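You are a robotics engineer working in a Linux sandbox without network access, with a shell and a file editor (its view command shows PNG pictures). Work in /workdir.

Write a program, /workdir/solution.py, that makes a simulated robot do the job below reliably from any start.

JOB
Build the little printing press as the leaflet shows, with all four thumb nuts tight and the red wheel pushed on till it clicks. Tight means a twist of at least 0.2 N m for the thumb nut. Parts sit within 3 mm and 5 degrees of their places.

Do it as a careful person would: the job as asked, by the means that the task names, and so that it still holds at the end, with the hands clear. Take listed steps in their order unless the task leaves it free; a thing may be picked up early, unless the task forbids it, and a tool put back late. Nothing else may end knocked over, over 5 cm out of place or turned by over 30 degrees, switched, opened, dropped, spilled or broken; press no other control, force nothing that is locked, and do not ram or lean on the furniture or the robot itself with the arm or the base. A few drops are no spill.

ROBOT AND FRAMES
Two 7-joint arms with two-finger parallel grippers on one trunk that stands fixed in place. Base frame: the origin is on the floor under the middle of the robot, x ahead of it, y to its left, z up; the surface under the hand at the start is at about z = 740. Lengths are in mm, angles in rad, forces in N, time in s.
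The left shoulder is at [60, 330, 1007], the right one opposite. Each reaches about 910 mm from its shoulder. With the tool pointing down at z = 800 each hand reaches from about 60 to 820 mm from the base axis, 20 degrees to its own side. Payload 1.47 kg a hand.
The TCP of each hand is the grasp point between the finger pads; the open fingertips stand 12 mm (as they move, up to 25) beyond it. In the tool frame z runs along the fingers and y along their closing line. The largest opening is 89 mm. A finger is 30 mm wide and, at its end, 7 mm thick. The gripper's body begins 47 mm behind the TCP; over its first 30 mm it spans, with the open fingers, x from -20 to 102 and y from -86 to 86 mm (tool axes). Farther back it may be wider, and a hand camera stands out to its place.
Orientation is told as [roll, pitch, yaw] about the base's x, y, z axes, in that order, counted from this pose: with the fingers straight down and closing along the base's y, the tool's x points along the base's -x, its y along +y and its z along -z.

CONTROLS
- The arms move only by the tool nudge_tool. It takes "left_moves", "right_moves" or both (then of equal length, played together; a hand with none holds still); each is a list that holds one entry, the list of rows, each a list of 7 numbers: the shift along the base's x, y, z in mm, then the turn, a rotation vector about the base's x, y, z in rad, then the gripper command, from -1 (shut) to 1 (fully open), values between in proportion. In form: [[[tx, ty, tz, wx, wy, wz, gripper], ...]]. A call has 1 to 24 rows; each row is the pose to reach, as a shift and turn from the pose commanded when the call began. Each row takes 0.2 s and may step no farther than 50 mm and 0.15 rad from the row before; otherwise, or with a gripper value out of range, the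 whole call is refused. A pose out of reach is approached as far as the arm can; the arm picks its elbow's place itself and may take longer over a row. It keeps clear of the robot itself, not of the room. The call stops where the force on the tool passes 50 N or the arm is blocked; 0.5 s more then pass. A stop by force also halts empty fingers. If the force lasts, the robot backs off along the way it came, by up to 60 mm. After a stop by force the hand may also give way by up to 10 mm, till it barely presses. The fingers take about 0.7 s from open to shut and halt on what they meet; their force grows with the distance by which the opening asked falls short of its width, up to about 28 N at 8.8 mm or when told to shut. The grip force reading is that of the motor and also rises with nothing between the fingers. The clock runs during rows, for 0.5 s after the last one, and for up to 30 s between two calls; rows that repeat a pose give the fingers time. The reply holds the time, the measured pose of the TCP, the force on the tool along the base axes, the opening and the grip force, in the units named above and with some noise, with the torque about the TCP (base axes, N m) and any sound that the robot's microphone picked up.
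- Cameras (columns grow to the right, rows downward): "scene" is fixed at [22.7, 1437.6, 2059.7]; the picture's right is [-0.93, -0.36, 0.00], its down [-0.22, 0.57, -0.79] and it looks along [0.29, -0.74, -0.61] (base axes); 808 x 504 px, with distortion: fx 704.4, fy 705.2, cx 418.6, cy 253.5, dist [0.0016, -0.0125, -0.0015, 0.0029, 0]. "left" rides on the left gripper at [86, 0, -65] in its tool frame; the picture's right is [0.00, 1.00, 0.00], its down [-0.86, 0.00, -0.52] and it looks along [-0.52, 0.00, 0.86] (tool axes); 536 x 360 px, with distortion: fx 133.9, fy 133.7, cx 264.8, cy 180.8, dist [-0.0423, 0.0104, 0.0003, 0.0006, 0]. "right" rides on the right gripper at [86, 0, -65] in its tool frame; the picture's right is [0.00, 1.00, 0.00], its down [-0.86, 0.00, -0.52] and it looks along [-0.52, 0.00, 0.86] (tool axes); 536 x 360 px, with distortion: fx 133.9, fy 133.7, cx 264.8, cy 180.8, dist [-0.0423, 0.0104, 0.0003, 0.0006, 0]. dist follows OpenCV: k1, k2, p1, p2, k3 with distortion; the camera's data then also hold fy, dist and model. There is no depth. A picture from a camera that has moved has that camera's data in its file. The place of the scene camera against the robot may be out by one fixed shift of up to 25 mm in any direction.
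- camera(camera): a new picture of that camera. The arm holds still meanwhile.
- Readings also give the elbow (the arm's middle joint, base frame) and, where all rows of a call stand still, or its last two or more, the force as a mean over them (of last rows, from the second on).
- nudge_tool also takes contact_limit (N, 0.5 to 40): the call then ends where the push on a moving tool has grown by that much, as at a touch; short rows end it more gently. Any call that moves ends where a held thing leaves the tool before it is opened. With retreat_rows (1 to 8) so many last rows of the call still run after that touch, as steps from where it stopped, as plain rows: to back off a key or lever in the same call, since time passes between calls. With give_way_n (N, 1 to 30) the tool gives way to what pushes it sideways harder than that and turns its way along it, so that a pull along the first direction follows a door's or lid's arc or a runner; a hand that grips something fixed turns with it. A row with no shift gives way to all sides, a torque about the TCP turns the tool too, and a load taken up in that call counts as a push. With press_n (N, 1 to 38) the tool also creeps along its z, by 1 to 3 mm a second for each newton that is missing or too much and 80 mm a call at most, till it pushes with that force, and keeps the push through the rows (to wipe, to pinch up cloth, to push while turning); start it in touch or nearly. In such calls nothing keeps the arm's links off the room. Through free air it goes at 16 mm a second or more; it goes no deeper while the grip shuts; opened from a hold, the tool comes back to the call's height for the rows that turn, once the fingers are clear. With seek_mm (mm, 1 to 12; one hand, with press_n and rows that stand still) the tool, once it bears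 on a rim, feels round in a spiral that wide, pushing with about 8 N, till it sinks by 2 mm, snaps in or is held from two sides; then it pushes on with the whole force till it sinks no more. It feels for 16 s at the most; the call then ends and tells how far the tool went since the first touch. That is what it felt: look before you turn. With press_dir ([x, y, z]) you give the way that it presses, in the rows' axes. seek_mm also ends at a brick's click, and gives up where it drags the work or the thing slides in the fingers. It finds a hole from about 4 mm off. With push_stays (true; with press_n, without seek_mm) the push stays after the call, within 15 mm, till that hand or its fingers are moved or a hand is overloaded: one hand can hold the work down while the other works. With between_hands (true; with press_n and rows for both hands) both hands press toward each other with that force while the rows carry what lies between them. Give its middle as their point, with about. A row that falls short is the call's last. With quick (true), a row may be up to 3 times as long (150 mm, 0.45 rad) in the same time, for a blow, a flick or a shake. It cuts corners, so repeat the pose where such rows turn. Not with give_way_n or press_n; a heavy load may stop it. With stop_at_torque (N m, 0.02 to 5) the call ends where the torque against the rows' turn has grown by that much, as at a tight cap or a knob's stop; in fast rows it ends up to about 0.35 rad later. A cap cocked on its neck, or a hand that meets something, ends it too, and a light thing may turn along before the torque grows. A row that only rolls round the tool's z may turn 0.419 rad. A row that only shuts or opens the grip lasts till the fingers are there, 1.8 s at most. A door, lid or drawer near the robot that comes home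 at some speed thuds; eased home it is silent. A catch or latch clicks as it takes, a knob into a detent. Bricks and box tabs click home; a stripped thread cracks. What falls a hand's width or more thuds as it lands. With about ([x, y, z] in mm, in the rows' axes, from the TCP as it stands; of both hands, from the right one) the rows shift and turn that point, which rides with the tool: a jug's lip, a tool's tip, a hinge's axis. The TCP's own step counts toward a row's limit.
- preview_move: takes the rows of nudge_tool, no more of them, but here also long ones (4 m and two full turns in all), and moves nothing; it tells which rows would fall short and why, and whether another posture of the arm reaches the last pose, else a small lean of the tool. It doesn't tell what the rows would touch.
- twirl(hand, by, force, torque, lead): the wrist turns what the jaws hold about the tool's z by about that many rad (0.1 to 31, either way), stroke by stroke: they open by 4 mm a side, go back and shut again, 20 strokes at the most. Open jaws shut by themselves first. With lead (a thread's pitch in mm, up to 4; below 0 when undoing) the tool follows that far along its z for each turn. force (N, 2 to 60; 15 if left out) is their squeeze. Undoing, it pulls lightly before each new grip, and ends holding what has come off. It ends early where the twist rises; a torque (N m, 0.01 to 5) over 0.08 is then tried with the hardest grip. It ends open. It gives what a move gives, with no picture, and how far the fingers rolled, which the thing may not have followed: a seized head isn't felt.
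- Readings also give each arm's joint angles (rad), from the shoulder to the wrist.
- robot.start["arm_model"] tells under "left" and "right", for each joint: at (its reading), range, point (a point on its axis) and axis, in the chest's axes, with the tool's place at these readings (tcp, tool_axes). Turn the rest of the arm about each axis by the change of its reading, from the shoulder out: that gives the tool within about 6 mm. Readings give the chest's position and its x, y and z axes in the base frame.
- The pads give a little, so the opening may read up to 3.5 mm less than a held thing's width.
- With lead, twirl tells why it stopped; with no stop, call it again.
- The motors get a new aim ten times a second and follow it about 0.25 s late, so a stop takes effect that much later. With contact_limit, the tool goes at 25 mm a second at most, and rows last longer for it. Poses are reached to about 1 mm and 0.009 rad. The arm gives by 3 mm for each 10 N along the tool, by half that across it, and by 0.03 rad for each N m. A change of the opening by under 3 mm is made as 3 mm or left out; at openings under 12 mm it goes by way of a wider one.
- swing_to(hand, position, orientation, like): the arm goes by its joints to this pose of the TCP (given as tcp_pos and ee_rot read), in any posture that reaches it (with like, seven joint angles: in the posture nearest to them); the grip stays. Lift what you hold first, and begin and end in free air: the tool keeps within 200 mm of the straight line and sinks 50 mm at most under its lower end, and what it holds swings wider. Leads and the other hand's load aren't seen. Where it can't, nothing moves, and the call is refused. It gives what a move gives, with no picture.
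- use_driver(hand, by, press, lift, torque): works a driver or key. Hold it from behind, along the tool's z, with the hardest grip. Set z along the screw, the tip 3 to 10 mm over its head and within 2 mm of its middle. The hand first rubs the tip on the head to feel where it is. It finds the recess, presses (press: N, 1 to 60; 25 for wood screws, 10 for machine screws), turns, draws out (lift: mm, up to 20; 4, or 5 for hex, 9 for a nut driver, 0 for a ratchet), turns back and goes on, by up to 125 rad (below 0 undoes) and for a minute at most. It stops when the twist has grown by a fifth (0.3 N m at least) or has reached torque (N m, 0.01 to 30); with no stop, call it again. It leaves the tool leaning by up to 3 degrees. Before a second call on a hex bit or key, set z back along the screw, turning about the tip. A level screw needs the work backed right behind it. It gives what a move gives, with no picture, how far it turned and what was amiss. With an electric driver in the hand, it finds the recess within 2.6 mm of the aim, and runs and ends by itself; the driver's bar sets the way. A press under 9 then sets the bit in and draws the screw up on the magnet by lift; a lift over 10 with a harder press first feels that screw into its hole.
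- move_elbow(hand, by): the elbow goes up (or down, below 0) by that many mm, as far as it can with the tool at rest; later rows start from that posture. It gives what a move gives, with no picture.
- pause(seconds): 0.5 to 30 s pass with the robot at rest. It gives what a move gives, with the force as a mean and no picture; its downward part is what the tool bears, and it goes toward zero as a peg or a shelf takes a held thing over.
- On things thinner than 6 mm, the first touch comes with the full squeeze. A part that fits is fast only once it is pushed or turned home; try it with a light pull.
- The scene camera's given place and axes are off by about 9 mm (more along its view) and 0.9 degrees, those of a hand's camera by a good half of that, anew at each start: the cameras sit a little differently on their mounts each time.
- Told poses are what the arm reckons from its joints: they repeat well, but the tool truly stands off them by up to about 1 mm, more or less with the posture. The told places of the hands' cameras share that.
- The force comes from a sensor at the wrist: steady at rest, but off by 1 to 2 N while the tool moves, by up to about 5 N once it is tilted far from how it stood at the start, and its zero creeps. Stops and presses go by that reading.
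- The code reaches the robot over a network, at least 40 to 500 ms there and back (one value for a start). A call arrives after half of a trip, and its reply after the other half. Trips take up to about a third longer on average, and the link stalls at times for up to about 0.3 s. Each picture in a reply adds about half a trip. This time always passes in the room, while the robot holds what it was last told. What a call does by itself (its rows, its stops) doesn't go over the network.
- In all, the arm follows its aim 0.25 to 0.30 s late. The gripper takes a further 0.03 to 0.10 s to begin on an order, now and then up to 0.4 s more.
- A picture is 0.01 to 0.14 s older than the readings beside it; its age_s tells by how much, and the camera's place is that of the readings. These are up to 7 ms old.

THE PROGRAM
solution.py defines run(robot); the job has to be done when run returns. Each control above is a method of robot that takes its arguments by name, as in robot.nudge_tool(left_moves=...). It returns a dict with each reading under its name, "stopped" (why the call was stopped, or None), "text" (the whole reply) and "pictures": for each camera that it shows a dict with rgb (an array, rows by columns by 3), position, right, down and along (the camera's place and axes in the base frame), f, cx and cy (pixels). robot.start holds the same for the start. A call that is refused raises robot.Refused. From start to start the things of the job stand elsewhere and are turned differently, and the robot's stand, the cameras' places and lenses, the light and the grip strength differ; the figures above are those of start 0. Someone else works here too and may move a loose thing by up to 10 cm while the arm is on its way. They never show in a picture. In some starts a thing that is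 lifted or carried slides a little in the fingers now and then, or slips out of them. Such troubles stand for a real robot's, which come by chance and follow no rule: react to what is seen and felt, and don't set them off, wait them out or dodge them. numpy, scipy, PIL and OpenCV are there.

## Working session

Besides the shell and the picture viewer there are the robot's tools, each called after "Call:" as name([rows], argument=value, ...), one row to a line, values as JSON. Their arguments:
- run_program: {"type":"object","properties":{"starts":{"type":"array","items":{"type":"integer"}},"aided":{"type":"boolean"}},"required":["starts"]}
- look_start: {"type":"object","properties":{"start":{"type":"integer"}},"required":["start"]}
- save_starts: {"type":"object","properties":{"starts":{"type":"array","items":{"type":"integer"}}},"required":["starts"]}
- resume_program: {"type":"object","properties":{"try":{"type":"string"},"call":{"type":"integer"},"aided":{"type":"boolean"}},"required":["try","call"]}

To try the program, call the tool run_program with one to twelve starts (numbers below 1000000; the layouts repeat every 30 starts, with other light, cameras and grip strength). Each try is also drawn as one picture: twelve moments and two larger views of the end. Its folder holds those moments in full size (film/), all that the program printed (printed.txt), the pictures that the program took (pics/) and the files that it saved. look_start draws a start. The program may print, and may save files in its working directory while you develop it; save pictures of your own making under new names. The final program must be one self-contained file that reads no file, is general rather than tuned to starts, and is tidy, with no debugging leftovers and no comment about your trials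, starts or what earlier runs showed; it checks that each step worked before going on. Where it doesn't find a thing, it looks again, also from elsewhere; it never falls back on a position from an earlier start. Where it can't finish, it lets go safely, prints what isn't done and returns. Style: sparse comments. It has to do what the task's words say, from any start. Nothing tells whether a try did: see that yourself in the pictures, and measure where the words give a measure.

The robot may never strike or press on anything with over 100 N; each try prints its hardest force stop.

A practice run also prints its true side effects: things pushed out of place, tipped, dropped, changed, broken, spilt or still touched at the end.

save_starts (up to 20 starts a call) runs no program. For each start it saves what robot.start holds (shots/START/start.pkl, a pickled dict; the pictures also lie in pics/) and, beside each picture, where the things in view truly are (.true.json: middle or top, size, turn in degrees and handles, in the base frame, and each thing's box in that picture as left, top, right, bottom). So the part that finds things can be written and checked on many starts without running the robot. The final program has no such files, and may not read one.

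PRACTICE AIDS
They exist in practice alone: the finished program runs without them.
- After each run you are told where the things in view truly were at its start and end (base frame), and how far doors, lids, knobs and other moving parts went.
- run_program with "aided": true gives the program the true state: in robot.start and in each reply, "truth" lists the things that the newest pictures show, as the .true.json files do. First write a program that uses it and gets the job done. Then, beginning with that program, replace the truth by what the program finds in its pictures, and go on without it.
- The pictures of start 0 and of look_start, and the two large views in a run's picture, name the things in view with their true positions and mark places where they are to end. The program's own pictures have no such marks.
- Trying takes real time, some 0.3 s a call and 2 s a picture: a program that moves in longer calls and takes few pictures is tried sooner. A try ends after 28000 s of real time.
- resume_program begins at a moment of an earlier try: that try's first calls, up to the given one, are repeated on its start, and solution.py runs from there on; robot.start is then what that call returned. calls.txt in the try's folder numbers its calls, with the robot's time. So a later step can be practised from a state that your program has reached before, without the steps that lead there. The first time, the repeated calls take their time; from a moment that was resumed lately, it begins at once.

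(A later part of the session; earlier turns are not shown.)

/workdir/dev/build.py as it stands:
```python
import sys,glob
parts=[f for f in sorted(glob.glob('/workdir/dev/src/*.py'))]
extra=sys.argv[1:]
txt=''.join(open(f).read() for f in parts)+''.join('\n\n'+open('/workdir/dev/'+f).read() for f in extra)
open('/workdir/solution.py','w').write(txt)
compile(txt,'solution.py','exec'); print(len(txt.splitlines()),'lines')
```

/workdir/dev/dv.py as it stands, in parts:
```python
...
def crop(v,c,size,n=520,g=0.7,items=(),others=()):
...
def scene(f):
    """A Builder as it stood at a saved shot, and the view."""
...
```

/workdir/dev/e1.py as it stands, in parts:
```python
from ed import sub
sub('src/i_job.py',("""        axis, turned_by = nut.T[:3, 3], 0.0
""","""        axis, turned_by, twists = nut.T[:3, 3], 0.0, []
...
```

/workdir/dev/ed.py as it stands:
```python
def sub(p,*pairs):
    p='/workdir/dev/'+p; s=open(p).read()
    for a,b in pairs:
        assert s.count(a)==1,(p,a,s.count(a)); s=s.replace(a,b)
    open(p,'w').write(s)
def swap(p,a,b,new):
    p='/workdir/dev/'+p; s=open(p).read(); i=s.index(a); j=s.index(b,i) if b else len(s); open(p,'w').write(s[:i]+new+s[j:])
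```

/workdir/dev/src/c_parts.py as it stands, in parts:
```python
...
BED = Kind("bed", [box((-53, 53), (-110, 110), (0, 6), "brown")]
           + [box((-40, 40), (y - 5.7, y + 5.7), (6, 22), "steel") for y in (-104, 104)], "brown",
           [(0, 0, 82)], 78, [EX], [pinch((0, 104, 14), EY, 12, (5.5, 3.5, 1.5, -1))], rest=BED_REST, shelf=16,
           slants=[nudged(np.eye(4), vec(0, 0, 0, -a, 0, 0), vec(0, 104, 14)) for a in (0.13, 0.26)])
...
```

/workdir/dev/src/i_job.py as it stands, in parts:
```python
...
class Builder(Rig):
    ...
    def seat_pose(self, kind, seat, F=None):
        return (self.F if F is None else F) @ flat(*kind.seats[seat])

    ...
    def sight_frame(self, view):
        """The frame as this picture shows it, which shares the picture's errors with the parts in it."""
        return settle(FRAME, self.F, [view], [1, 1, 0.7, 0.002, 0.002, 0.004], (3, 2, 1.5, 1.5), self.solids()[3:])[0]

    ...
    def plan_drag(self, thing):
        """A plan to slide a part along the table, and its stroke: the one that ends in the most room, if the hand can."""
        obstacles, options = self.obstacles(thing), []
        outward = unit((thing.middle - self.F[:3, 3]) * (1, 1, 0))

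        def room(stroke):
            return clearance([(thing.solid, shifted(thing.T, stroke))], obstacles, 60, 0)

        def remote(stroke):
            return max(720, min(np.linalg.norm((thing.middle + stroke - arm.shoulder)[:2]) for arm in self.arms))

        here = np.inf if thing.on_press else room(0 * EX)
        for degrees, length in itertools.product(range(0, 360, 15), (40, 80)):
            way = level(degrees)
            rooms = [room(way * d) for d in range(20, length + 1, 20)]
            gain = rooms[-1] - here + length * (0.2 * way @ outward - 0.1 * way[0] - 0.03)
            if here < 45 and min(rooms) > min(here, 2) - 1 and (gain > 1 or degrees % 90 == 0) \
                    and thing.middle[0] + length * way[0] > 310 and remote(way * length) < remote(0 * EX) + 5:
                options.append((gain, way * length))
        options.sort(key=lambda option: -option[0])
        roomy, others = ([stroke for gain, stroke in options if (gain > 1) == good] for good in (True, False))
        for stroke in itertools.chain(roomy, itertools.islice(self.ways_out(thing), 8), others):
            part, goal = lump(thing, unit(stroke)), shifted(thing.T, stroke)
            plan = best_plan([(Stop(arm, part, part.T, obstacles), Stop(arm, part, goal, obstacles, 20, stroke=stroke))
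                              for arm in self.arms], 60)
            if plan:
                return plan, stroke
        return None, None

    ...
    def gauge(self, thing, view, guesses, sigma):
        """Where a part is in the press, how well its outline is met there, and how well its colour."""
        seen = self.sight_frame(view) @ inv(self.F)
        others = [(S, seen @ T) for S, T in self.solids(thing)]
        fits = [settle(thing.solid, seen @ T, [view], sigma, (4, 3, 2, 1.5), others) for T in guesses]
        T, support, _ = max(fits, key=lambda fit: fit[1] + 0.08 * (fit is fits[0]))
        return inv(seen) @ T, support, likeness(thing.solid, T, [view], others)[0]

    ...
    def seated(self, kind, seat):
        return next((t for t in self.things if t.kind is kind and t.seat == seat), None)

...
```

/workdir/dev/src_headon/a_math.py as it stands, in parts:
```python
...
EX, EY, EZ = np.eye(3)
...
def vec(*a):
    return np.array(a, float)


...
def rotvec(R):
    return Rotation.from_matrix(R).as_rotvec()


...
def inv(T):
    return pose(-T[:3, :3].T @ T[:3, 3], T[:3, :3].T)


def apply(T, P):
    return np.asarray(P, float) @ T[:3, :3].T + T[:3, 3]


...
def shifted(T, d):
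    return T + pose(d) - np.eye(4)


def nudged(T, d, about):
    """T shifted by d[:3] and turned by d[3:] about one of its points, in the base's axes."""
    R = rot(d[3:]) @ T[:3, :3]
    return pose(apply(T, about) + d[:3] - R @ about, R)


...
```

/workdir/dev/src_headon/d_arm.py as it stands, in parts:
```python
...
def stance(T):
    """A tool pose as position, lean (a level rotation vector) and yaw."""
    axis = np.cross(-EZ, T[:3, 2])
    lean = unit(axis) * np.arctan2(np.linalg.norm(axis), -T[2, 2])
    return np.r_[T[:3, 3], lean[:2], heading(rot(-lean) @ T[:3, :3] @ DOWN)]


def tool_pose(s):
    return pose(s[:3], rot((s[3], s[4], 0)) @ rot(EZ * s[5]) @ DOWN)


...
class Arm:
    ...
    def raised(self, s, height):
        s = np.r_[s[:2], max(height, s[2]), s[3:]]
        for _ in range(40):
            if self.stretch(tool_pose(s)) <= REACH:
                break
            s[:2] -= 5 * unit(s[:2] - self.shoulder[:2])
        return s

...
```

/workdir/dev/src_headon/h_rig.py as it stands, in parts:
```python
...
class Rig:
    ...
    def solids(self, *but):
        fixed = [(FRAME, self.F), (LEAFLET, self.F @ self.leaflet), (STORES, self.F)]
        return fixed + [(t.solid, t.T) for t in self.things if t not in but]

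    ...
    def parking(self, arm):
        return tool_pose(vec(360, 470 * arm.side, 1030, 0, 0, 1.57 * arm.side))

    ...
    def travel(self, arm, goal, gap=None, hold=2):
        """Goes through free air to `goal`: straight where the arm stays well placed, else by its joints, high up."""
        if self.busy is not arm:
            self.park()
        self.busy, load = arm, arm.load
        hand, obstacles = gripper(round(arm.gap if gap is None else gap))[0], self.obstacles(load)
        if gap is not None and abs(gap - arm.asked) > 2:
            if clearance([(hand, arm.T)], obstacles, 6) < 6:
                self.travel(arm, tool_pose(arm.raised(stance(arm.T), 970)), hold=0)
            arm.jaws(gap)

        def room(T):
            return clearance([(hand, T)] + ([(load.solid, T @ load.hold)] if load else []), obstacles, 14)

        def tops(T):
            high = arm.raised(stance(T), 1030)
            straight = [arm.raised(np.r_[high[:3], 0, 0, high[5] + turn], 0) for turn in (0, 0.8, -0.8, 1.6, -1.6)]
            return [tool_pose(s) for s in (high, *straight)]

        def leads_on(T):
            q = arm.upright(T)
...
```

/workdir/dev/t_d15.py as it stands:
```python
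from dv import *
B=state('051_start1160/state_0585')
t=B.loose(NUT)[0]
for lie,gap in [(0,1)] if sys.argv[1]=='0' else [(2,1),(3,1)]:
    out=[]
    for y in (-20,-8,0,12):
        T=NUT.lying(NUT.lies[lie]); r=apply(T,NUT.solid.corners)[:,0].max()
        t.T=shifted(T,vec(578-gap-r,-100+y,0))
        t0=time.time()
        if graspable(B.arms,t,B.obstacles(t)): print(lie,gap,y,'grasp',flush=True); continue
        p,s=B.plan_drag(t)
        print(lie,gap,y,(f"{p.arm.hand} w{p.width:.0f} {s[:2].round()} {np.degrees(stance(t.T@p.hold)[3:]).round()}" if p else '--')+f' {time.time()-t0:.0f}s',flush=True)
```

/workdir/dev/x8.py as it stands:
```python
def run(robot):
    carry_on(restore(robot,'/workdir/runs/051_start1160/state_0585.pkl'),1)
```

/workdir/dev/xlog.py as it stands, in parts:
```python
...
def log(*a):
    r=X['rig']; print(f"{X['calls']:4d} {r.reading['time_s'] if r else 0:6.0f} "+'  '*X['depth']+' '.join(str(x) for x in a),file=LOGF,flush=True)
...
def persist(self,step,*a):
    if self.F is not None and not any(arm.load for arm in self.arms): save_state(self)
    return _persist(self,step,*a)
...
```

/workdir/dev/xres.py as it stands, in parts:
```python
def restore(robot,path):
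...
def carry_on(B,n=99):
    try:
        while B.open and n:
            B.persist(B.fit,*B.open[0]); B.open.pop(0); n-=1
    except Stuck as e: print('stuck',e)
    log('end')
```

```bash
cd /workdir/dev; export OMP_NUM_THREADS=1 OPENBLAS_NUM_THREADS=1; head -32 ../runs/052_start1160/log.txt | cut -c1-170
python - <<'E'
from ed import sub,swap
sub('src/i_job.py',('''stroke=stroke))
                              for arm in self.arms], 60)''','''stroke=stroke))
                              for arm in self.arms], 200)'''))
E
timeout 550 python t_d15.py 0 > o0.txt 2>&1 & timeout 550 python t_d15.py 1 > o1.txt 2>&1; wait; cat o0.txt o1.txt
```

```text
 585   1596 mount thumb nut 3
 585   1596   shift
 585   1596   make_room thumb nut@[ 560. -112.  747.]
 585   1596   drag thumb nut@[ 560. -112.  747.]
 585   1596     drag plan <right thumb nut@[ 560. -112.  747.] w0.0 gap0 d0 [-12. -44.  75.]->[-12. -44.  75.]> [-20.71 -77.27   0.  ]
 590   1621     creep [0.  0.5 0. ] [-0.2  0.4 -0.1] 
 593   1630     creep [-0.6 -0.5  0.6] [-0.6  0.1  1.7] 
 595   1633     forget thumb nut@[ 539. -190.  747.]
 595   1633     search_near [ 539. -190.]
 595   1633       near [ 539. -190.] [] missing ['thumb nut']
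 595   1633   search
 599   1680     swing right
 609   1697     swing left
 615   1704     search_near [ 554. -171.]
 617   1717       swing left
 625   1730       near [ 554. -171.] ['thumb nut@[ 554. -170.  747.] lie180 '] missing []
 625   1730     searched True
 625   1730   shift
 625   1730     take <right thumb nut@[ 554. -170.  747.] w24.8 gap49 d10 [ -3. -50. 176.]->[  0. -40.   0.]>
 628   1745       forget thumb nut@[ 554. -170.  747.] True
 628   1745       !! Trouble the thumb nut is not where it was
 628   1745 search_near [ 554. -170.]
 631   1753   swing right
 637   1763   near [ 554. -170.] ['thumb nut@[ 554. -170.  747.] lie180 '] missing []
 637   1763 mount thumb nut 3
 637   1763   shift
 637   1763     take <right thumb nut@[ 554. -170.  747.] w24.8 gap35 d8 [-11. -54. 168.]->[  0. -35.   0.]>
 641   1778       examine 0.26 [-0.4  0.2 -0.1 -0.  -0.  -0. ] 
 642   1784       creep [-0.1 -0.5  0.2] [-0.3 -0.2 -0.1] 
 644   1788       held gap 24.9 
 644   1788     set_down right 8.0
 648   1798       load 0.72 [ 0.9 -0.1  0.2  0.  -0.   0. ] 
0 1 -20 right w0 [ -0. -40.] [ -0. -50. -90.] 73s
0 1 -8 right w0 [ -0. -80.] [ -0. -46. -90.] 73s
0 1 0 grasp
0 1 12 right w0 [ 0. 80.] [ -0. -50.  90.] 61s
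2 1 -20 -- 26s
2 1 -8 right w0 [ 0. 80.] [ -0. -50.  90.] 25s
2 1 0 right w0 [ 0. 80.] [ -0. -50.  90.] 27s
2 1 12 right w0 [ 0. 80.] [ -0. -50.  90.] 23s
3 1 -20 right w0 [ -0. -40.] [ -0. -50. -90.] 39s
3 1 -8 right w0 [ -0. -80.] [ -0. -46. -90.] 38s
3 1 0 right w25 [-69.  40.] [ -0. -60. 180.] 2s
3 1 12 right w0 [ 0. 80.] [ -0. -50.  90.] 38s
```

```bash
cd /workdir/dev; sed -n 1,46p src/h_rig.py; sed -n 136,232p src/h_rig.py; sed -n 150,240p src/d_arm.py
```

```text
# ---------------------------------------------------------------- moving and looking about the table

class Rig:
    """The robot and what it knows of the table."""

    def __init__(self, robot):
        self.robot, self.reading = robot, dict(robot.start)
        self.arms = [Arm(self, hand) for hand in HANDS]
        self.F, self.things, self.rests, self.busy = None, [], [], None
        self.lost, self.letdowns, self.slots, self.clicked, self.leaflet = [], [], [], False, flat(200, -60, 0)

    def call(self, name, **arguments):
        try:
            reply = getattr(self.robot, name)(**arguments)
        except self.robot.Refused as refusal:
            raise Trouble(f"the robot refused: {refusal}")
        self.reading.update(reply)
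        snap, click, pop = (str(reply.get("heard")).rfind(sound) for sound in ("snap", "click", "pop"))
        if max(snap, click, pop) >= 0:
            self.clicked = max(snap, click) > pop
        return reply

    def look(self, arm):
        view = View(self.call("camera", camera=arm.hand)["pictures"][arm.hand], arm)

        def astray(kind):
            return self.things and self.missing(kind) or any(t.on_press for t in self.loose(kind) if t is not arm.load)

        if astray(BRONZE):
            view.mind_base(self.F)
        if astray(BRIDGE):
            view.mind_shade()
        return view

    def loose(self, kind):
        return [t for t in self.things if t.kind is kind and t.seat is None]

    def solids(self, *but):
        fixed = [(FRAME, self.F), (LEAFLET, self.F @ self.leaflet), (STORES, self.F)]
        return fixed + [(t.solid, t.T) for t in self.things if t not in but]

    def obstacles(self, *but):
        return self.solids(*but) + self.rests if self.F is not None else []

                if kind.rest:
                    self.rests.append((kind.rest, flat(*find.T[:2, 3], TABLE, heading(find.T))))
                    self.slots.append((kind, find.T))

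    def area(self, place, half):
        x, y = place
        return table_grid(3.0, TABLE, (max(x - half, BRINK), min(x + half, self.F[0, 3] + 290)), (y - half, y + half))

    def floors(self, kind):
        """Grids over the frame's base and the bed, where a dropped part may lie, and the robot's stand, where a nut may roll."""
        if kind is NUT and self.missing(BRONZE):
            return []  # A bronze bearing in the frame would pass for a nut.
        tops = [(self.F, 39, 125)] + [(t.T, 6, 92) for t in self.things if t.kind is BED]
        stand = [table_grid(3.0, TABLE, (40, BRINK + 10), (-420, 420))] * (kind is NUT)
        return [apply(T, table_grid(3.0, z, (-42, 43), (-y, y))) for T, z, y in tops] + stand

    def missing(self, kind):
        return len(kind.seats) - sum(t.kind is kind for t in self.things)

    def forget(self, thing, in_vain=False):
        self.things.remove(thing)
        self.lost.append(thing.middle[:2])
        if in_vain:
            self.letdowns.append(thing)

    def candidates(self, kind, wanted, views, grid):
        """The likeliest parts of this kind, leaving out places where it has often been sought in vain."""
        vain = [t.middle for t in self.letdowns if t.kind is kind]
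        finds = discover(kind, wanted + len(vain) // 3, views, self.solids(), grid, True)
        for floor in self.floors(kind) if sum(find.mark > 0.28 for find in finds) < wanted else ():
            finds += [find for find in discover(kind, 1, views, self.solids(), floor, True) if find.pixels > 200]
        if sum(find.mark > 0.4 for find in finds) < wanted and not (kind is NUT and self.missing(BRONZE)):
            finds += perched(kind, self.F, views, self.solids())
        things = []
        for find in sorted(finds, key=lambda find: -find.mark):
            if clearance([(kind.solid, find.T)], [(t.solid, t.T) for t in things], 0, 0) > -3:
                things.append(Thing(kind, right_way_up(find.T, find.views, self.solids()) if kind is WHITE else find.T))
        return [t for t in things if sum(np.linalg.norm(t.middle - place) < 40 for place in vain) < 3][:wanted]

    def vantages(self, arm, place):
        (x, y), s, z = place, arm.side, 1000 if arm.load else 920
        return [arm.raised(vec(*v), 0) for v in (
            (x, y, z, 0, 0, 1.57 * s), (x - 70, y + 60 * s, z, 0, 0, 0.7 * s), (x - 20, y - 70 * s, z, 0, -0.2, 2.6 * s),
            (x + 20, y, z + 40, 0, -0.4, 3.14 * s), (x - 60, y, z + 60, 0, 0, 0.3 * s), (x - 20, y, z, 0, -0.4, -1.57 * s))]

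    def view_of(self, thing, arm, tool, gap=None):
        """A picture of a loose part from this tool pose or, if it is hidden from there, from a better one."""
        others = self.solids(thing, arm.load)
        share = showing(thing, tool, others)
        if share < 0.5:
            shares = [(min(showing(thing, tool_pose(s), others), 0.8), s) for s in self.vantages(arm, thing.middle[:2])]
            for view in self.tour(arm, [s for better, s in sorted(shares, key=lambda pair: -pair[0]) if better > share + 0.15]):
                return view
        self.travel(arm, tool, gap)
        return self.look(arm)

    def search_near(self, place):
        """Looks from three sides at a place where something is amiss, and finds anew the parts that have moved."""
        cramped = {a: sum(a.upright(tool_pose(s)) is not None for s in self.vantages(a, place)) < 3 for a in self.arms}
        arm = min(self.arms, key=lambda a: (cramped[a], abs(place[1] - a.shoulder[1]) - 150 * (a is self.busy)))
        views = list(itertools.islice(self.tour(arm, self.vantages(arm, place)), 3))
        if len(views) < 2:
            return
        for thing in [t for t in self.things if t.seat is None and np.linalg.norm(t.middle[:2] - place) < 200]:
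            find = Find(thing.kind, thing.T, views, self.solids(thing), 0.3)
            if find.pixels > 150 and find.mark < 0.1:
                self.things.remove(thing)
        for kind in filter(self.missing, BOLD_FIRST):
            for thing in self.candidates(kind, self.missing(kind), views, self.area(place, 300)):
                self.things.append(thing)
                if np.linalg.norm(thing.middle[:2] - place) > 150:
                    self.forget(thing)

    def follow_up(self):
        """Looks at the places where parts were lost or glimpsed."""
        for _ in range(6):
            if self.lost and any(map(self.missing, KINDS)):
                self.search_near(self.lost.pop(0))
        self.lost.clear()

    def search(self, kinds):
        """Looks all over the table for the missing parts of these kinds; False if some stay missing."""
        for shift in (vec(0, 0), vec(60, -110), vec(-80, 110), vec(-150, -200)):
            if any(map(self.missing, kinds)):
                views = [view for arm in sorted(self.arms, key=lambda a: a is not self.busy)
                         for view in self.round_trip(arm, shift)]
                for kind in filter(self.missing, kinds):
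                    things = self.candidates(kind, self.missing(kind) + 1, views, self.area(self.F[:2, 3], 750))
                    self.lost += [thing.middle[:2] for thing in things]
                if shift[0] > 0:
                    self.lost += [vec(BRINK, y) for y in (130, -130)]
                self.follow_up()
                if shift[0] > 0:
                    self.letdowns.clear()
        return not any(map(self.missing, kinds))
        """Stances from s up to this height, as straight up as the arm's reach allows."""
        way = [self.raised(s, h) for h in np.linspace(s[2], height, 9)]
        straight = sum(np.all(w[:2] == s[:2]) for w in way)
        return [s] + [way[k] for k in sorted({max(straight - 1, 0), min(straight + 2, 8), 8})]

    def route(self, here, q, goal, room, obstacles):
        """Poses that lead to `goal` with `room` to spare, and the joints there."""
        a, b = stance(here), stance(goal)
        turn = wrap(b[5] - a[5])
        ends = [(here[:3, 3], min(room(here), 3.5) - 1.5), (goal[:3, 3], np.clip(room(goal), 1, 3.5) - 1.5)]
        yaws = (a[5] + turn, a[5] + turn - np.copysign(2 * np.pi, turn))
        for (margin, slope), b[5] in itertools.product([(12, 0.3), (5, 0.05)], yaws):
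            for rise in (None, 0, 30, 60, 100, 150, 210):
                height = max(a[2], b[2]) + (rise or 0)
                way = [a, b] if rise is None else self.climb(a, height) + self.climb(b, height)[::-1]
                if all(room(T) >= min([margin] + [r + slope * max(0, np.linalg.norm(T[:2, 3] - p[:2]) - 8) for p, r in ends])
                       for T in spread(way, margin / 36)):
                    poses = spread(way, min(margin / 12, 0.7 if self.load else 1.0))
                    after = self.follow(q, poses, obstacles)
                    if after is not None:
                        return poses, after
                    if rise:
                        break
        return None

    def drive(self, poses, room):
        """Follows a route, slowly and by touch where there is little room."""
        narrow = [room(T) < 8 for T in (self.T, *poses)]
        for slow, leg in itertools.groupby(range(len(poses)), lambda k: narrow[k] or narrow[k + 1]):
            if not self.send([poses[k] for k in leg], **({"contact_limit": 15} if slow else {})):
                return False
        return True

    def send(self, poses, gaps=None, sprung=False, **mode):
        """Runs rows through these poses; False if they were cut short. A hand that is held up goes back.

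        The rows count from where the tool is or, if it is `sprung` by what it bears on, from its last aim."""
        origin, done, idle = self.aim if sprung else self.T, 0, self.force
        gaps = np.broadcast_to(self.asked if gaps is None else gaps, len(poses))
        if poses and apart(origin, poses[0])[1] > 0.145:
            poses, gaps = [origin @ pose(R=rot(rotvec((inv(origin) @ poses[0])[:3, :3]) / 2)), *poses], [gaps[0], *gaps]
        while done < len(poses):
            count = sum(1 for _ in itertools.takewhile(lambda T: apart(T, origin)[1] < 2.6, poses[done:done + 24]))
            way = [origin, *poses[done:done + count]]
            reply = self.nudge(way, gaps[done:], **mode)
            origin, done = way[-1], done + count
            if reply["stopped"] or "out of reach" in reply["text"]:
                return False
            if apart(self.T, origin)[0] > 5 and np.linalg.norm(self.force) > np.linalg.norm(idle) + 12:
                self.nudge(way[::-1], [self.asked] * count)
                self.shunned.append(origin)
                raise Trouble("the hand was held up")
        return True

    def nudge(self, way, gaps, **mode):
        rows = [np.r_[(T - way[0])[:3, 3], rotvec(T[:3, :3] @ way[0][:3, :3].T), np.clip(2 * gap / OPEN - 1, -1, 1)].tolist()
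                for T, gap in zip(way[1:], gaps)]
        reply = self.rig.call("nudge_tool", **{f"{self.hand}_moves": [rows]}, **mode)
        self.aim, self.asked = self.T if reply["stopped"] else way[-1], float(gaps[len(rows) - 1])
        self.check_load()
        return reply

    def check_load(self):
        if self.load and abs(self.gap - self.load.width) > 3:
            raise Trouble(f"the {self.load.kind.name} slipped")

    def line(self, *goals, pace=0.6, hold=1, sprung=False, **mode):
        way = np.array([stance(T) for T in (self.aim if sprung else self.T, *goals)])
        way[:, 5] = np.unwrap(way[:, 5])
        return self.send(spread(way, pace) + [goals[-1]] * hold, sprung=sprung, **mode)

    def creep(self, *goals, limit=4, sprung=False):
        """Goes slowly through these poses till something is touched; tells how far it stays off the last."""
        self.line(*goals, pace=0.06, sprung=sprung, contact_limit=limit)
        return apart(self.T, goals[-1])[0]

    def jaws(self, gap):
        self.load = None
        self.send([self.T], gap)

    def swing(self, T):
        """Goes to T by the joints, ending with the elbow on top; False if the robot finds no way."""
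        try:
            self.rig.call("swing_to", hand=self.hand, position=T[:3, 3].tolist(), like=self.upright(T).tolist(),
                          orientation=Rotation.from_matrix(T[:3, :3] @ DOWN).as_euler("xyz").tolist())
        except Trouble:
            return False
        self.check_load()
        return True
```

```bash
cd /workdir/dev; export OMP_NUM_THREADS=1 OPENBLAS_NUM_THREADS=1; python - <<'E'
from ed import sub,swap
sub('src/h_rig.py',('''                self.travel(arm, tool_pose(arm.raised(stance(arm.T), 970)), hold=0)
''','''                try:
                    self.travel(arm, tool_pose(arm.raised(stance(arm.T), 970)), hold=0)
                except Trouble:
                    self.travel(arm, self.parking(arm), hold=0)
'''))
open('x8.py','w').write('''def run(robot):
    B=restore(robot,'/workdir/runs/051_start1160/state_0585.pkl'); carry_on(B); B.persist(B.finish); B.persist(B.park)
''')
E
python build.py xlog.py xres.py x8.py; sed -n 1,45p ../runs/051_start1168/log.txt >/dev/null; awk '$1>=280 && $1<=440' ../runs/051_start1168/log.txt | cut -c1-190 | grep -v " creep " | head -70
```

```text
2376 lines
 291    676     load 0.52 [ 0.2 -0.3  0.1  0.  -0.3  0. ] 
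 291    676     frame [ 0.3 -0.3 -0. ]
 303    708     !! Trouble the top roller does not go in
 303    708 put_back right
 303    708   set_down right
 306    715     load 0.38 [-0.1  0.4 -0.  -0.  -0.1  0.1] 
 310    723 mount top roller 0
 310    723   take <right top roller@[678.  84. 768.] w40 gap64 d0 [  5. -10.  -5.]->[-12. -10.   1.]>
 314    731     examine 0.33 [-0.   0.1 -0.  -0.  -0.1 -0.4] 
 317    740     held gap 39.9 
 317    740   set_in <right top roller@[678.  84. 768.] w40 gap64 d0 [  5. -11.  -6.]->[-12. -10.   1.]> 0
 320    745     load 0.22 [-0.8  0.4  0.   0.  -0.3  0. ] 
 320    745     frame [-0.2  0.1  0.1]
 334    780     load 0.21 [-0.3  0.4  0.2 -0.  -0.3 -0. ] 
 334    780     frame [-0.2  0.1  0. ]
 348    813     load 0.2 [-0.2 -0.2  0.1 -0.  -0.2 -0.1] 
 348    813     frame [-0.1  0.   0. ]
 360    846     !! Trouble the top roller does not go in
 360    846 put_back right
 360    846   set_down right
 363    851     load 0.41 [ 0.9 -0.2 -0.8  0.   0.3  0.3] 
 367    859 mount top roller 0
 367    859   take <right top roller@[679.  84. 768.] w40 gap64 d0 [  5. -11.  -6.]->[   0.   10. -180.]>
 370    862     examine 0.33 [ 0.   0.5 -0.7 -0.  -0.1 -0.1] 
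 373    872     held gap 39.9 
 373    872   set_in <right top roller@[679.  85. 768.] w40 gap64 d0 [  5. -11.  -6.]->[   0.   10. -180.]> 0
 377    885     load 0.33 [-0.2 -0.2 -0.5  0.  -0.2  0.1] 
 377    885     frame [ 0.6 -0.7  0. ]
 391    919     load 0.32 [-0.1 -0.2 -0.2 -0.  -0.1  0. ] 
 391    919     frame [ 0.6 -0.7 -0.1]
 405    953     load 0.36 [ 0.4  0.2 -0.2  0.   0.7  0. ] 
 405    953     frame [ 0.9 -0.7 -0.2]
 417    983 frame [ 0.5 -0.7 -0.2]
 417    983 gauge [-0.   2.2 -0.1] 0.4 1.8 
 417    983 shift
 417    983 slide top roller@[ 650. -198.  848.] 10
 417    983   take <right top roller@[ 650. -198.  848.] w40 gap64 d64 [  -0.   15. -180.]->[  -0.   15. -180.]> 0
 421    993     held gap 39.9 
 427   1005   slid [ -5.1  -0.  108. ] 
 427   1005 mount white bearing 0
 427   1005   take <right white bearing@[ 635. -661.  753.] w18.7 gap43 d19 [   0.   -0. -173.]->[  0.   0. -90.]>
 430   1011     examine 0.62 [ 0.4 -0.6 -0.2  0.   0.   0.3] 
 433   1020     held gap 18.9 
 433   1020   set_in <right white bearing@[ 635. -662.  753.] w18.7 gap43 d19 [   0.    0. -173.]->[  0.   0. -90.]> 0
 436   1026     load 0.77 [-0.4  0.4  0.   0.   0.2  0. ] 
 436   1026     frame [ 0.2 -0.1  0. ]
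```

Call:
resume_program(try="051_start1160", call=585)

```text
start 1160: the program ran to its end; ended at 2176 s after 204 calls; force stops 0; side effects: none; picture: runs/053_start1160/film.png
truly, at the start (base frame, mm): bronze bearing middle [531.0, -24.0, 750.0], turned 171.0 degrees; white bearing middle [594.0, -368.0, 753.0], turned -91.0 degrees; black bridge middle [687.0, -560.0, 753.0], turned 103.0 degrees; bronze bearing middle [467.0, -221.0, 750.0], turned -16.0 degrees; white bearing middle [516.0, -169.0, 753.0], turned 87.0 degrees; black bridge middle [365.0, -340.0, 753.0], turned 117.0 degrees; drive roller middle [681.0, 106.0, 766.0], turned -92.0 degrees; dark top roller middle [697.0, 180.0, 768.0], turned -92.0 degrees; orange guide roller middle [699.0, 247.0, 757.0], turned -92.0 degrees; orange guide roller middle [701.0, 297.0, 757.0], turned -92.0 degrees; brown press bed middle [736.0, -350.0, 767.0], turned -84.0 degrees; thumb nut middle [431.0, -6.0, 747.0], turned -131.0 degrees; thumb nut middle [539.0, 107.0, 747.0], turned -92.0 degrees; thumb nut middle [526.0, -66.0, 747.0], turned -7.0 degrees; thumb nut middle [480.0, -10.0, 747.0], turned -174.0 degrees; red hand wheel middle [817.0, 53.0, 798.0], turned -102.0 degrees
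truly, at the end (base frame, mm): bronze bearing middle [590.0, -100.0, 801.0], turned -90.0 degrees; white bearing middle [710.0, -100.0, 853.0], turned 90.0 degrees; black bridge middle [590.0, -101.0, 881.0], turned -90.0 degrees; white bearing middle [590.0, -100.0, 853.0], turned 90.0 degrees; black bridge middle [710.0, -100.0, 881.0], turned 90.0 degrees; drive roller middle [637.0, -100.0, 804.0], turned -90.0 degrees; dark top roller middle [651.0, -100.0, 848.0], turned 90.0 degrees; orange guide roller middle [650.0, -20.0, 813.0], turned 90.0 degrees; orange guide roller middle [650.0, -179.0, 813.0], turned 90.0 degrees; brown press bed middle [650.0, -100.0, 833.0], turned -90.0 degrees; thumb nut middle [590.0, -142.0, 883.0], turned 113.0 degrees; thumb nut middle [710.0, -142.0, 883.0], turned 29.0 degrees; thumb nut middle [710.0, -58.0, 883.0], turned 28.0 degrees; thumb nut middle [590.0, -58.0, 883.0], turned 22.0 degrees; red hand wheel middle [561.0, -100.0, 804.0], turned -90.0 degrees
```

```bash
cd /workdir/dev; awk '$1>=255 && $1<=417' ../runs/051_start1168/log.txt | cut -c1-150 | grep -E "creep|set_in|frame|bed|load" | awk '{$2="";print}' | head -90
```

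```text
258  creep [ 0.2 -0.1 0.4] [-0.1 -0.2 0. ]
260  set_in <right top roller@[678. 84. 768.] w40 gap64 d0 [ 11. -6. 174.]->[ 0. -5. -180.]> 0
263  load 0.61 [-0.8 -0.5 0.2 0. -0.2 -0.2]
263  frame [-0.1 -0.4 -0. ]
266  creep [0.7 0.8 4.5] [ 0.2 -0.1 1.9] STOP
268  creep [ 0.3 -0. 4.5] [ 1.9 0.1 -1.9] STOP
270  creep [ 0. -0.1 4.5] [ 1.4 -0.2 -1.8] STOP
272  creep [ 0.1 -0.1 4.5] [ 1.5 -0.2 -1.9] STOP
274  creep [ 0. -0.1 4.5] [ 1.6 0. -1.9] STOP
277  load 0.54 [-0. 0.1 0.2 -0. -0.1 0. ]
277  frame [ 0.1 -0.5 -0.1]
280  creep [0.2 0.4 4.5] [0.5 0.2 1.7] STOP
282  creep [1.1 0.2 4.5] [ 1.5 -0.3 -1.9] STOP
284  creep [ 0.6 -0.3 4.5] [ 0.8 -0.3 -1.5] STOP
286  creep [-0. -0.1 4.5] [ 2. -0.1 -2.2] STOP
288  creep [ 0.2 -0. 4.5] [ 1.9 0.1 -2. ] STOP
291  load 0.52 [ 0.2 -0.3 0.1 0. -0.3 0. ]
291  frame [ 0.3 -0.3 -0. ]
294  creep [ 0.5 -0.4 4.2] [0.2 0.4 2.1] STOP
296  creep [0.4 0. 4.4] [ 2.1 0.1 -2.5] STOP
298  creep [ 0.9 -0.2 4.2] [ 1.7 0.2 -2.3] STOP
300  creep [ 0.1 -0.1 4.1] [ 1.8 -0.1 -1.9] STOP
302  creep [ 1. -0.3 4.2] [ 1.6 -0.4 -1.7] STOP
306  load 0.38 [-0.1 0.4 -0. -0. -0.1 0.1]
308  creep [0.6 0.3 3.5] [ 0. -0.1 1.6] STOP
315  creep [0.1 0.1 0.1] [ 0.1 0. -0.1]
317  set_in <right top roller@[678. 84. 768.] w40 gap64 d0 [ 5. -11. -6.]->[-12. -10. 1.]> 0
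320  load 0.22 [-0.8 0.4 0. 0. -0.3 0. ]
320  frame [-0.2 0.1 0.1]
323  creep [1.2 0.9 3.8] [-1.1 -0.1 2.1] STOP
325  creep [0.4 0.1 3.9] [-0.5 -0.3 2.1]
327  creep [0.2 0.1 3.9] [ 0.2 -0.4 -0.6] STOP
329  creep [0.7 0.1 3.9] [ 2.3 0.5 -3.2] STOP
331  creep [-0. -0.1 3.9] [ 1.1 0.1 -2. ] STOP
334  load 0.21 [-0.3 0.4 0.2 -0. -0.3 -0. ]
334  frame [-0.2 0.1 0. ]
337  creep [-0.4 0.1 4.3] [-0.6 0.4 0.8] STOP
339  creep [0.6 0.1 3.7] [ 0.7 0.1 -1.7] STOP
341  creep [ 0.1 -0.2 3.9] [ 0.5 -0.2 -1.2] STOP
343  creep [-0.1 -0.1 3.9] [-1. -0.5 -1.2] STOP
345  creep [ 0.1 -0.1 3.9] [ 0.3 -0.3 -2. ] STOP
348  load 0.2 [-0.2 -0.2 0.1 -0. -0.2 -0.1]
348  frame [-0.1 0. 0. ]
351  creep [ 0.4 -0.1 4.1] [-0.5 -0.3 1.7] STOP
353  creep [ 0.9 -0. 3.9] [ 0.7 -0.4 -1. ] STOP
355  creep [ 0.4 -0. 3.9] [ 0.5 -0.4 -1.9] STOP
357  creep [-0. 0. 3.9] [ 1.5 0.5 -2.9] STOP
359  creep [ 0.2 -0. 3.9] [ 1.1 0.3 -1.8] STOP
363  load 0.41 [ 0.9 -0.2 -0.8 0. 0.3 0.3]
365  creep [ 0.5 -0.1 4.6] [0.4 0.4 2. ] STOP
371  creep [ 0.3 0.6 -0.1] [-0.2 0. -0.2]
373  set_in <right top roller@[679. 85. 768.] w40 gap64 d0 [ 5. -11. -6.]->[ 0. 10. -180.]> 0
377  load 0.33 [-0.2 -0.2 -0.5 0. -0.2 0.1]
377  frame [ 0.6 -0.7 0. ]
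380  creep [0.4 0.4 4.5] [ 0.5 -0.4 1.6] STOP
382  creep [0.1 0.1 4.5] [ 1.8 0.2 -2.4] STOP
384  creep [ 0.1 -0.1 4.3] [ 1.8 0.1 -2.7] STOP
386  creep [ 0.9 -0. 4.4] [ 1.9 0.2 -2.1] STOP
388  creep [0.1 0. 4.4] [ 1.9 0.2 -2.9] STOP
391  load 0.32 [-0.1 -0.2 -0.2 -0. -0.1 0. ]
391  frame [ 0.6 -0.7 -0.1]
394  creep [ 0.4 -0.2 4.9] [0.5 0.2 1.9] STOP
396  creep [ 0.7 -0.1 4.8] [ 2. 0.4 -2.5] STOP
398  creep [-0. -0.2 4.7] [ 2. 0. -2.1] STOP
400  creep [ 0.8 -0.1 4.7] [ 1.7 0.2 -2.2] STOP
402  creep [-0. -0. 4.7] [ 1.9 0. -2.3] STOP
405  load 0.36 [ 0.4 0.2 -0.2 0. 0.7 0. ]
405  frame [ 0.9 -0.7 -0.2]
408  creep [0.5 0.1 4.9] [0.5 0.3 1.1] STOP
410  creep [0.6 0.1 4.8] [ 1.6 0. -2.4] STOP
412  creep [-0.2 -0.2 4.8] [ 0.3 -0.7 -1.9] STOP
414  creep [ 0.3 -0.2 1.7] [ 0.2 -0.1 3.2]
417  frame [ 0.5 -0.7 -0.2]
```

```bash
cd /workdir/dev; awk '$1>=215 && $1<=258' ../runs/051_start1168/log.txt | cut -c1-170 | awk '{$2="";print}'; ls ../runs/051_start1168 | grep shot_0[234] | tr '\n' ' '
```

```text
218  load 0.69 [-0. -0. -0.4 0. 0.1 0.2]
218  frame [ 0.4 -0.5 0. ]
221  creep [ 0.4 -0.1 21.3] [ 0.5 -0.1 1. ] STOP
223  creep [-0.3 0.1 1.3] [-0.5 0. 4.7]
226  frame [ 0.3 -0.5 -0.1]
226  gauge [ 0.6 0.2 -0.3] 0.9 2.7
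227  frame [ 0.3 -0.4 -0.1]
227  gauge [-1. -0.3 0.2] 0.86 2.8
227  mount bed 0
227  take <right bed@[ 854. -512. 765.] w12 gap36 d0 [-5. -1. 94.]->[ 0. -5. -180.]>
230  swing right
232  examine 0.47 [ 0.8 -0.9 -0.9 -0.4 -0.3 -0.3]
233  creep [-0.3 -0.1 -0.2] [ 0. 0.2 -0.5]
235  held gap 13.2
235  set_in <right bed@[ 855. -513. 764.] w12 gap36 d0 [-5. -1. 94.]->[ 0. -5. -180.]> 0
238  swing right
240  load 0.35 [ 1.5 0.2 6.3 -0. 0.6 1.1]
240  frame [ 0.3 -0.3 0. ]
245  creep [-0.3 0.2 -0.2] [-0.8 0.1 1.1]
246  creep [-0.3 0.1 1.8] [-0.2 0.2 1.1] STOP
250  frame [ 0.2 -0.3 0. ]
250  gauge [ 0.5 -0.4 2.2] 0.64 2.7
250  centre_bed
253  frame [-0.1 0. 0.2]
253  gauge [-0. 1.1 -0.6] 0.29 2.6
253  bed [ 0. 1.1 0. 0.1 -0. 180. ]
253  mount top roller 0
253  take <right top roller@[678. 83. 768.] w40 gap64 d0 [ 12. -6. 175.]->[ 0. -5. -180.]>
257  examine 0.47 [-0.5 0.7 -0.1 0. 0. -0.2]
258  creep [ 0.2 -0.1 0.4] [-0.1 -0.2 0. ]
shot_0202_left_set_down.pkl shot_0211_right_take.pkl shot_0218_right_set_in.pkl shot_0226_right_.pkl shot_0227_right_.pkl shot_0232_right_take.pkl shot_0240_right_set_in.pkl shot_0250_right_.pkl shot_0253_right_centre_bed.pkl shot_0257_right_take.pkl shot_0263_right_set_in.pkl shot_0277_right_set_in.pkl shot_0291_right_set_in.pkl shot_0306_right_set_down.pkl shot_0314_right_take.pkl shot_0320_right_set_in.pkl shot_0334_right_set_in.pkl shot_0348_right_set_in.pkl shot_0363_right_set_down.pkl shot_0370_right_take.pkl shot_0377_right_set_in.pkl shot_0391_right_set_in.pkl shot_0405_right_set_in.pkl shot_0417_right_.pkl shot_0430_right_take.pkl shot_0436_right_set_in.pkl shot_0442_right_.pkl shot_0467_right_take.pkl shot_0473_right_set_in.pkl shot_0481_right_.pkl shot_0493_right_take.pkl shot_0499_right_set_in.pkl 
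```

```bash
cd /workdir/dev; export OMP_NUM_THREADS=1 OPENBLAS_NUM_THREADS=1; cat > t_v2.py <<'E'
from dv import *
ims=[]
for n in ('0250','0253','0263','0417'):
    B,a,v=scene(f'051_start1168/shot_{n}'); bed=B.seated(BED,0); seen=B.sight_frame(v)@inv(B.F)
    home=B.seat_pose(BED,0)
    ims.append(crop(v,home[:3,3],300,n=620,items=[(BED.solid,seen@home)],others=B.solids(bed)))
    for sig in ([1,1,3,.02,.02,.02],[1,3,3,.03,.05,.02]):
        T,s,c=B.gauge(bed,v,[bed.T]+[nudged(bed.T,vec(0,0,3,0,w,0),np.zeros(3)) for w in (.055,-.055)],np.array(sig))
        print(n,(T-bed.T)[:3,3].round(1),np.degrees(rotvec(T[:3,:3]@bed.T[:3,:3].T)).round(1),round(s,2))
cv2.imwrite('/tmp/a.png',np.vstack([np.hstack(ims[:2]),np.hstack(ims[2:])])[...,::-1])
E
python t_v2.py; grep -h -A6 "set_in <.* bed" ../runs/05[01]*/log.txt >/dev/null; for f in ../runs/05[01]_*/log.txt ../runs/04[012]_*/log.txt; do awk '/mount bed/{on=1} on&&/gauge/{print $4,$5,$6,$7,$8; exit}' $f; done | tr -d '[]' | awk '{printf "%s ", $3}'
```

```text
0250 [ 0.5 -0.4  2.2] [-1.8 -0.2  0.4] 0.64
0250 [ 0.6 -0.4  2.3] [-1.8 -0.3  0.4] 0.64
0253 [0.3 0.7 2.3] [-2.4  0.4  0.5] 0.59
0253 [0.4 0.8 2.3] [-2.5  0.3  0.4] 0.59
0263 [ 0.4 -0.7  2.1] [-2.1 -0.5  0.5] 0.52
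0263 [ 0.4 -0.6  2.1] [-2.2 -0.5  0.5] 0.52
0417 [ 0.3 -0.6 -0.7] [-0.  -0.5  0.2] 0.59
0417 [ 0.3 -0.8 -0.7] [ 0.1 -0.4  0.1] 0.59
-0.5 -2.3 -1. -2.1 -1.8 -0.7 -1.2 -1.6 -1.5 -2.1 -0.9 -1. -2. -1.6 -2. -1. -1. -0.5 -2.5 -0.2 -0.6 -0.7 2.2 -0.6 -0.6 -0.8 -2.3 -1.7 -0.7 -1.7 -4.4 -2.3 -3.1 -2.7 -1.4 -1.6 -0.9 -1.9 -1.5 -2.4 -1.3 -0.6 -1. -1.8 -1.7 -1.4 -2.2 -1.5 -1.6 -0.7 -0.7 -1.6 -0.9 -2.1 -0.7 -1.4 -0.7 -1. -1.5 
```

View /tmp/a.png

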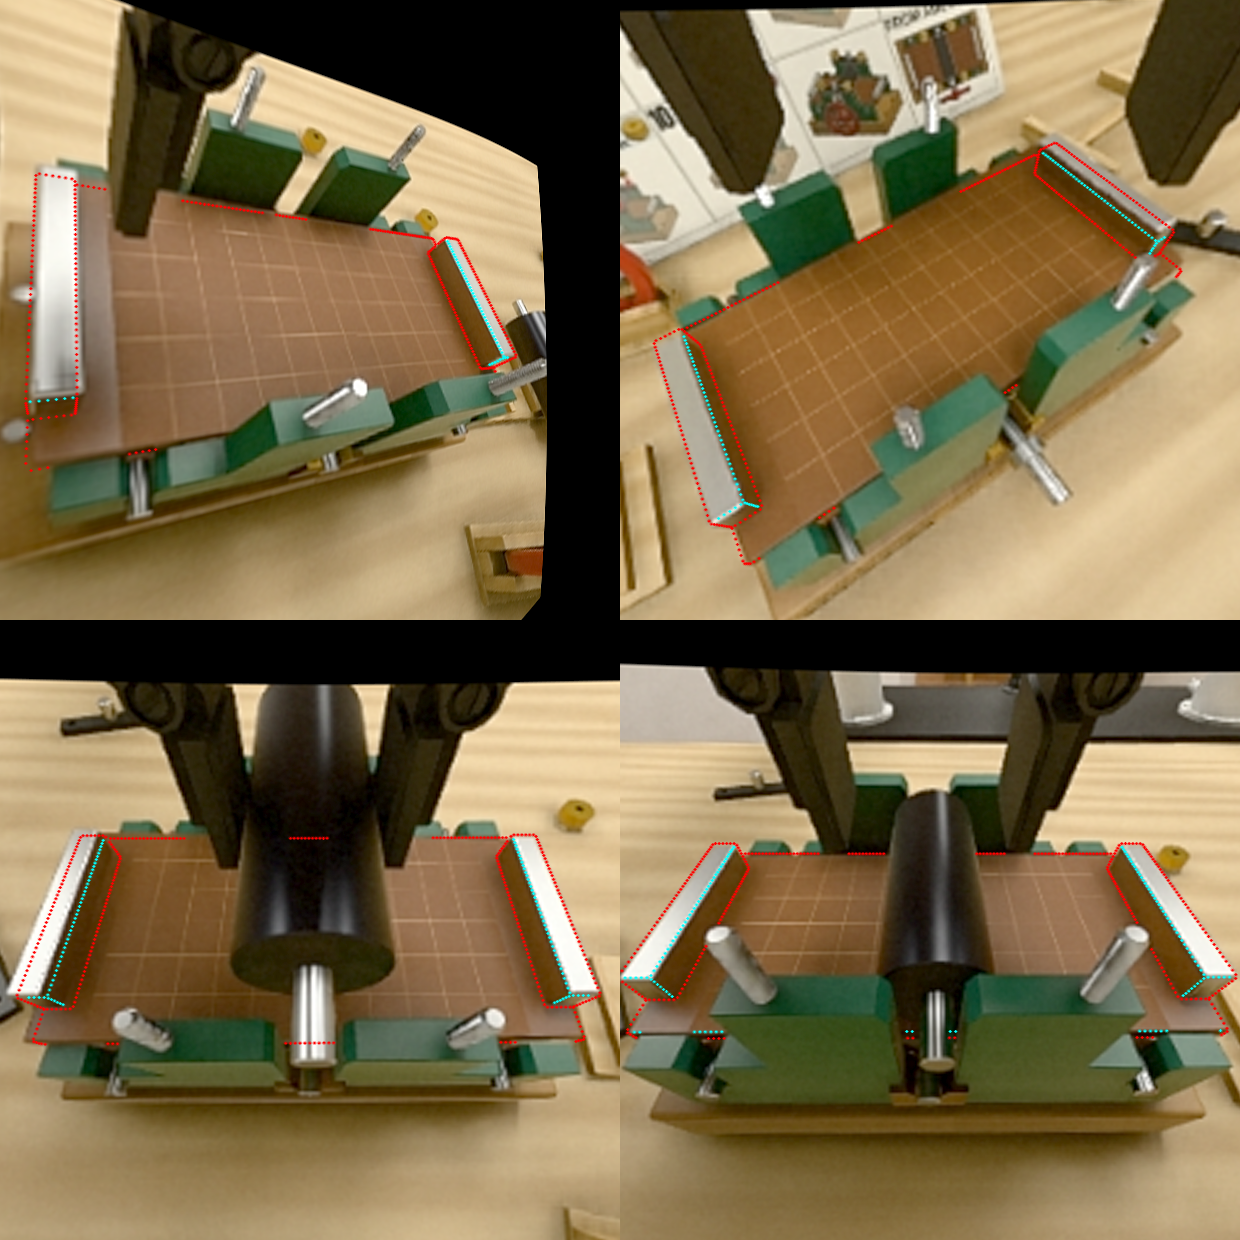

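```bash
cd /workdir/dev; export OMP_NUM_THREADS=1 OPENBLAS_NUM_THREADS=1; cat > t_v3.py <<'E'
from dv import *
import re,os
for run in sorted(glob.glob('/workdir/runs/05[01]_*')+glob.glob('/workdir/runs/04[012]_*'))[int(sys.argv[1])::2]:
    L=open(run+'/log.txt').read(); i=L.find('mount bed'); j=L.find('mount top',i)
    calls=[int(l.split()[0]) for l in L[i:j].splitlines()[1:] if ' gauge ' in l][:2]; out=[]
    for c in calls:
        try: B,a,v=scene(f'{os.path.basename(run)}/shot_{c:04d}')
        except Exception as e: continue
        bed=B.seated(BED,0)
        if bed is None: continue
        S=bed.solid; across=np.cross(EZ,bed.T[:3,1])
        g=[shifted(bed.T,EZ*h) for h in (0,6,12)]+[nudged(bed.T,np.r_[3*EZ,h*across],S.middle) for h in (.03,-.03)]
        T,s,_=B.gauge(bed,v,g,np.array([1,1,3,.02,.02,.02]))
        out.append(f"{(apply(T,S.corners)-apply(bed.T,S.corners))[:,2].max():.1f}/{(T-bed.T)[2,3]:.1f}/{s:.2f}")
    print(run[-4:],*out,end=' | ',flush=True)
E
python t_v3.py 0 > o0.txt 2>&1 & python t_v3.py 1 > o1.txt 2>&1; wait; cat o0.txt o1.txt
```

```text
1110 0.6/-0.6/0.65 0.6/-0.5/0.58 | 1112 -0.2/-2.3/0.56 0.0/-0.9/0.50 | 1114 0.6/-0.7/0.57 0.2/-0.7/0.54 | 1116 0.4/-4.4/0.59 0.7/-0.6/0.52 | 1118 -0.5/-3.1/0.57 0.9/-0.7/0.54 | 1120 -0.3/-1.4/0.55 0.5/-0.3/0.55 | 1122 -0.1/-0.9/0.62 0.4/-0.6/0.68 | 1124 -0.5/-1.5/0.63 -0.0/-0.5/0.55 | 1126 0.1/-1.3/0.70 0.5/-0.9/0.65 | 1128 0.3/-1.0/0.59 -0.0/-0.5/0.55 | 1130 -0.3/-1.7/0.63 0.2/-0.7/0.57 | 1132 -0.3/-2.2/0.60 0.5/-1.0/0.52 | 1134 -0.2/-1.6/0.65 0.5/-0.8/0.55 | 1136 -0.1/-0.7/0.72 1.0/-0.8/0.53 | 1138 -0.9/-1.6/0.61 0.9/-0.6/0.59 | 1140 -0.3/-2.1/0.56 0.2/-0.3/0.55 | 1142 0.1/-1.4/0.59 0.7/-0.8/0.63 | 1144 0.1/-1.0/0.62 -0.1/-0.9/0.57 | 1146 0.4/-0.5/0.57 0.6/-0.6/0.57 | 1148 0.2/-1.0/0.66 0.8/-0.8/0.63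 | 1150 -0.7/-1.8/0.61 0.6/-0.5/0.65 | 1152 -0.7/-1.2/0.60 0.7/-0.5/0.59 | 1154 -0.6/-1.5/0.55 0.3/-0.6/0.56 | 1156 0.1/-0.9/0.71 0.2/-0.8/0.61 | 1158 -0.2/-2.0/0.56 0.4/-1.1/0.54 | 1160 -0.7/-2.0/0.62 0.6/-0.6/0.59 | 1162 0.1/-1.0/0.58 0.6/-0.9/0.59 | 1164 -1.5/-2.5/0.57 0.9/-0.4/0.54 | 1166 0.1/-0.6/0.77 0.4/-0.8/0.62 | 1168 5.8/2.2/0.64 7.2/2.3/0.59 | 1111 0.0/-0.8/0.60 0.6/-0.6/0.63 | 1113 -0.7/-1.7/0.70 0.5/-0.4/0.64 | 1115 -0.6/-1.7/0.57 0.7/-0.4/0.61 | 1117 -0.7/-2.3/0.59 0.9/-0.4/0.61 | 1119 -0.2/-2.7/0.45 0.4/-0.5/0.53 | 1121 -0.8/-1.6/0.64 1.0/-0.4/0.63 | 1123 -0.2/-1.9/0.57 0.2/-0.9/0.51 | 1125 -0.5/-2.4/0.63 0.6/-0.3/0.61 | 1127 0.2/-0.6/0.61 0.4/-0.3/0.60 | 1129 -0.4/-1.8/0.60 0.9/-0.8/0.57 | 1131 0.3/-1.4/0.55 -0.0/-1.2/0.52 | 1133 -0.5/-1.5/0.67 0.7/-0.4/0.62 | 1135 0.5/-0.7/0.66 0.3/-0.6/0.61 | 1137 | 1139 0.1/-0.9/0.60 0.5/-0.5/0.62 | 1141 -0.0/-0.7/0.69 0.9/-0.2/0.63 | 1143 0.1/-0.7/0.70 0.5/-0.5/0.60 | 1145 -0.5/-1.5/0.65 -0.2/-0.7/0.53 | 1147 -1.1/-2.3/0.64 0.3/-0.7/0.62 | 1149 -0.7/-2.1/0.64 0.3/-0.6/0.63 | 1151 0.4/-0.7/0.65 0.5/-0.4/0.61 | 1153 -0.7/-1.6/0.59 0.5/-0.3/0.61 | 1155 -0.4/-2.1/0.66 0.2/-0.9/0.59 | 1157 0.1/-1.0/0.62 0.6/-0.5/0.58 | 1159 0.4/-1.6/0.55 0.7/-0.8/0.59 | 1161 0.1/-1.0/0.61 -0.4/-0.9/0.56 | 1163 0.4/-0.5/0.57 0.7/-0.3/0.65 | 1165 0.5/-0.2/0.64 0.5/-0.6/0.63 | 1167 -0.2/-0.7/0.69 0.2/-0.3/0.59 | 1169 0.4/-0.6/0.59 0.6/-0.4/0.64 | 
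```

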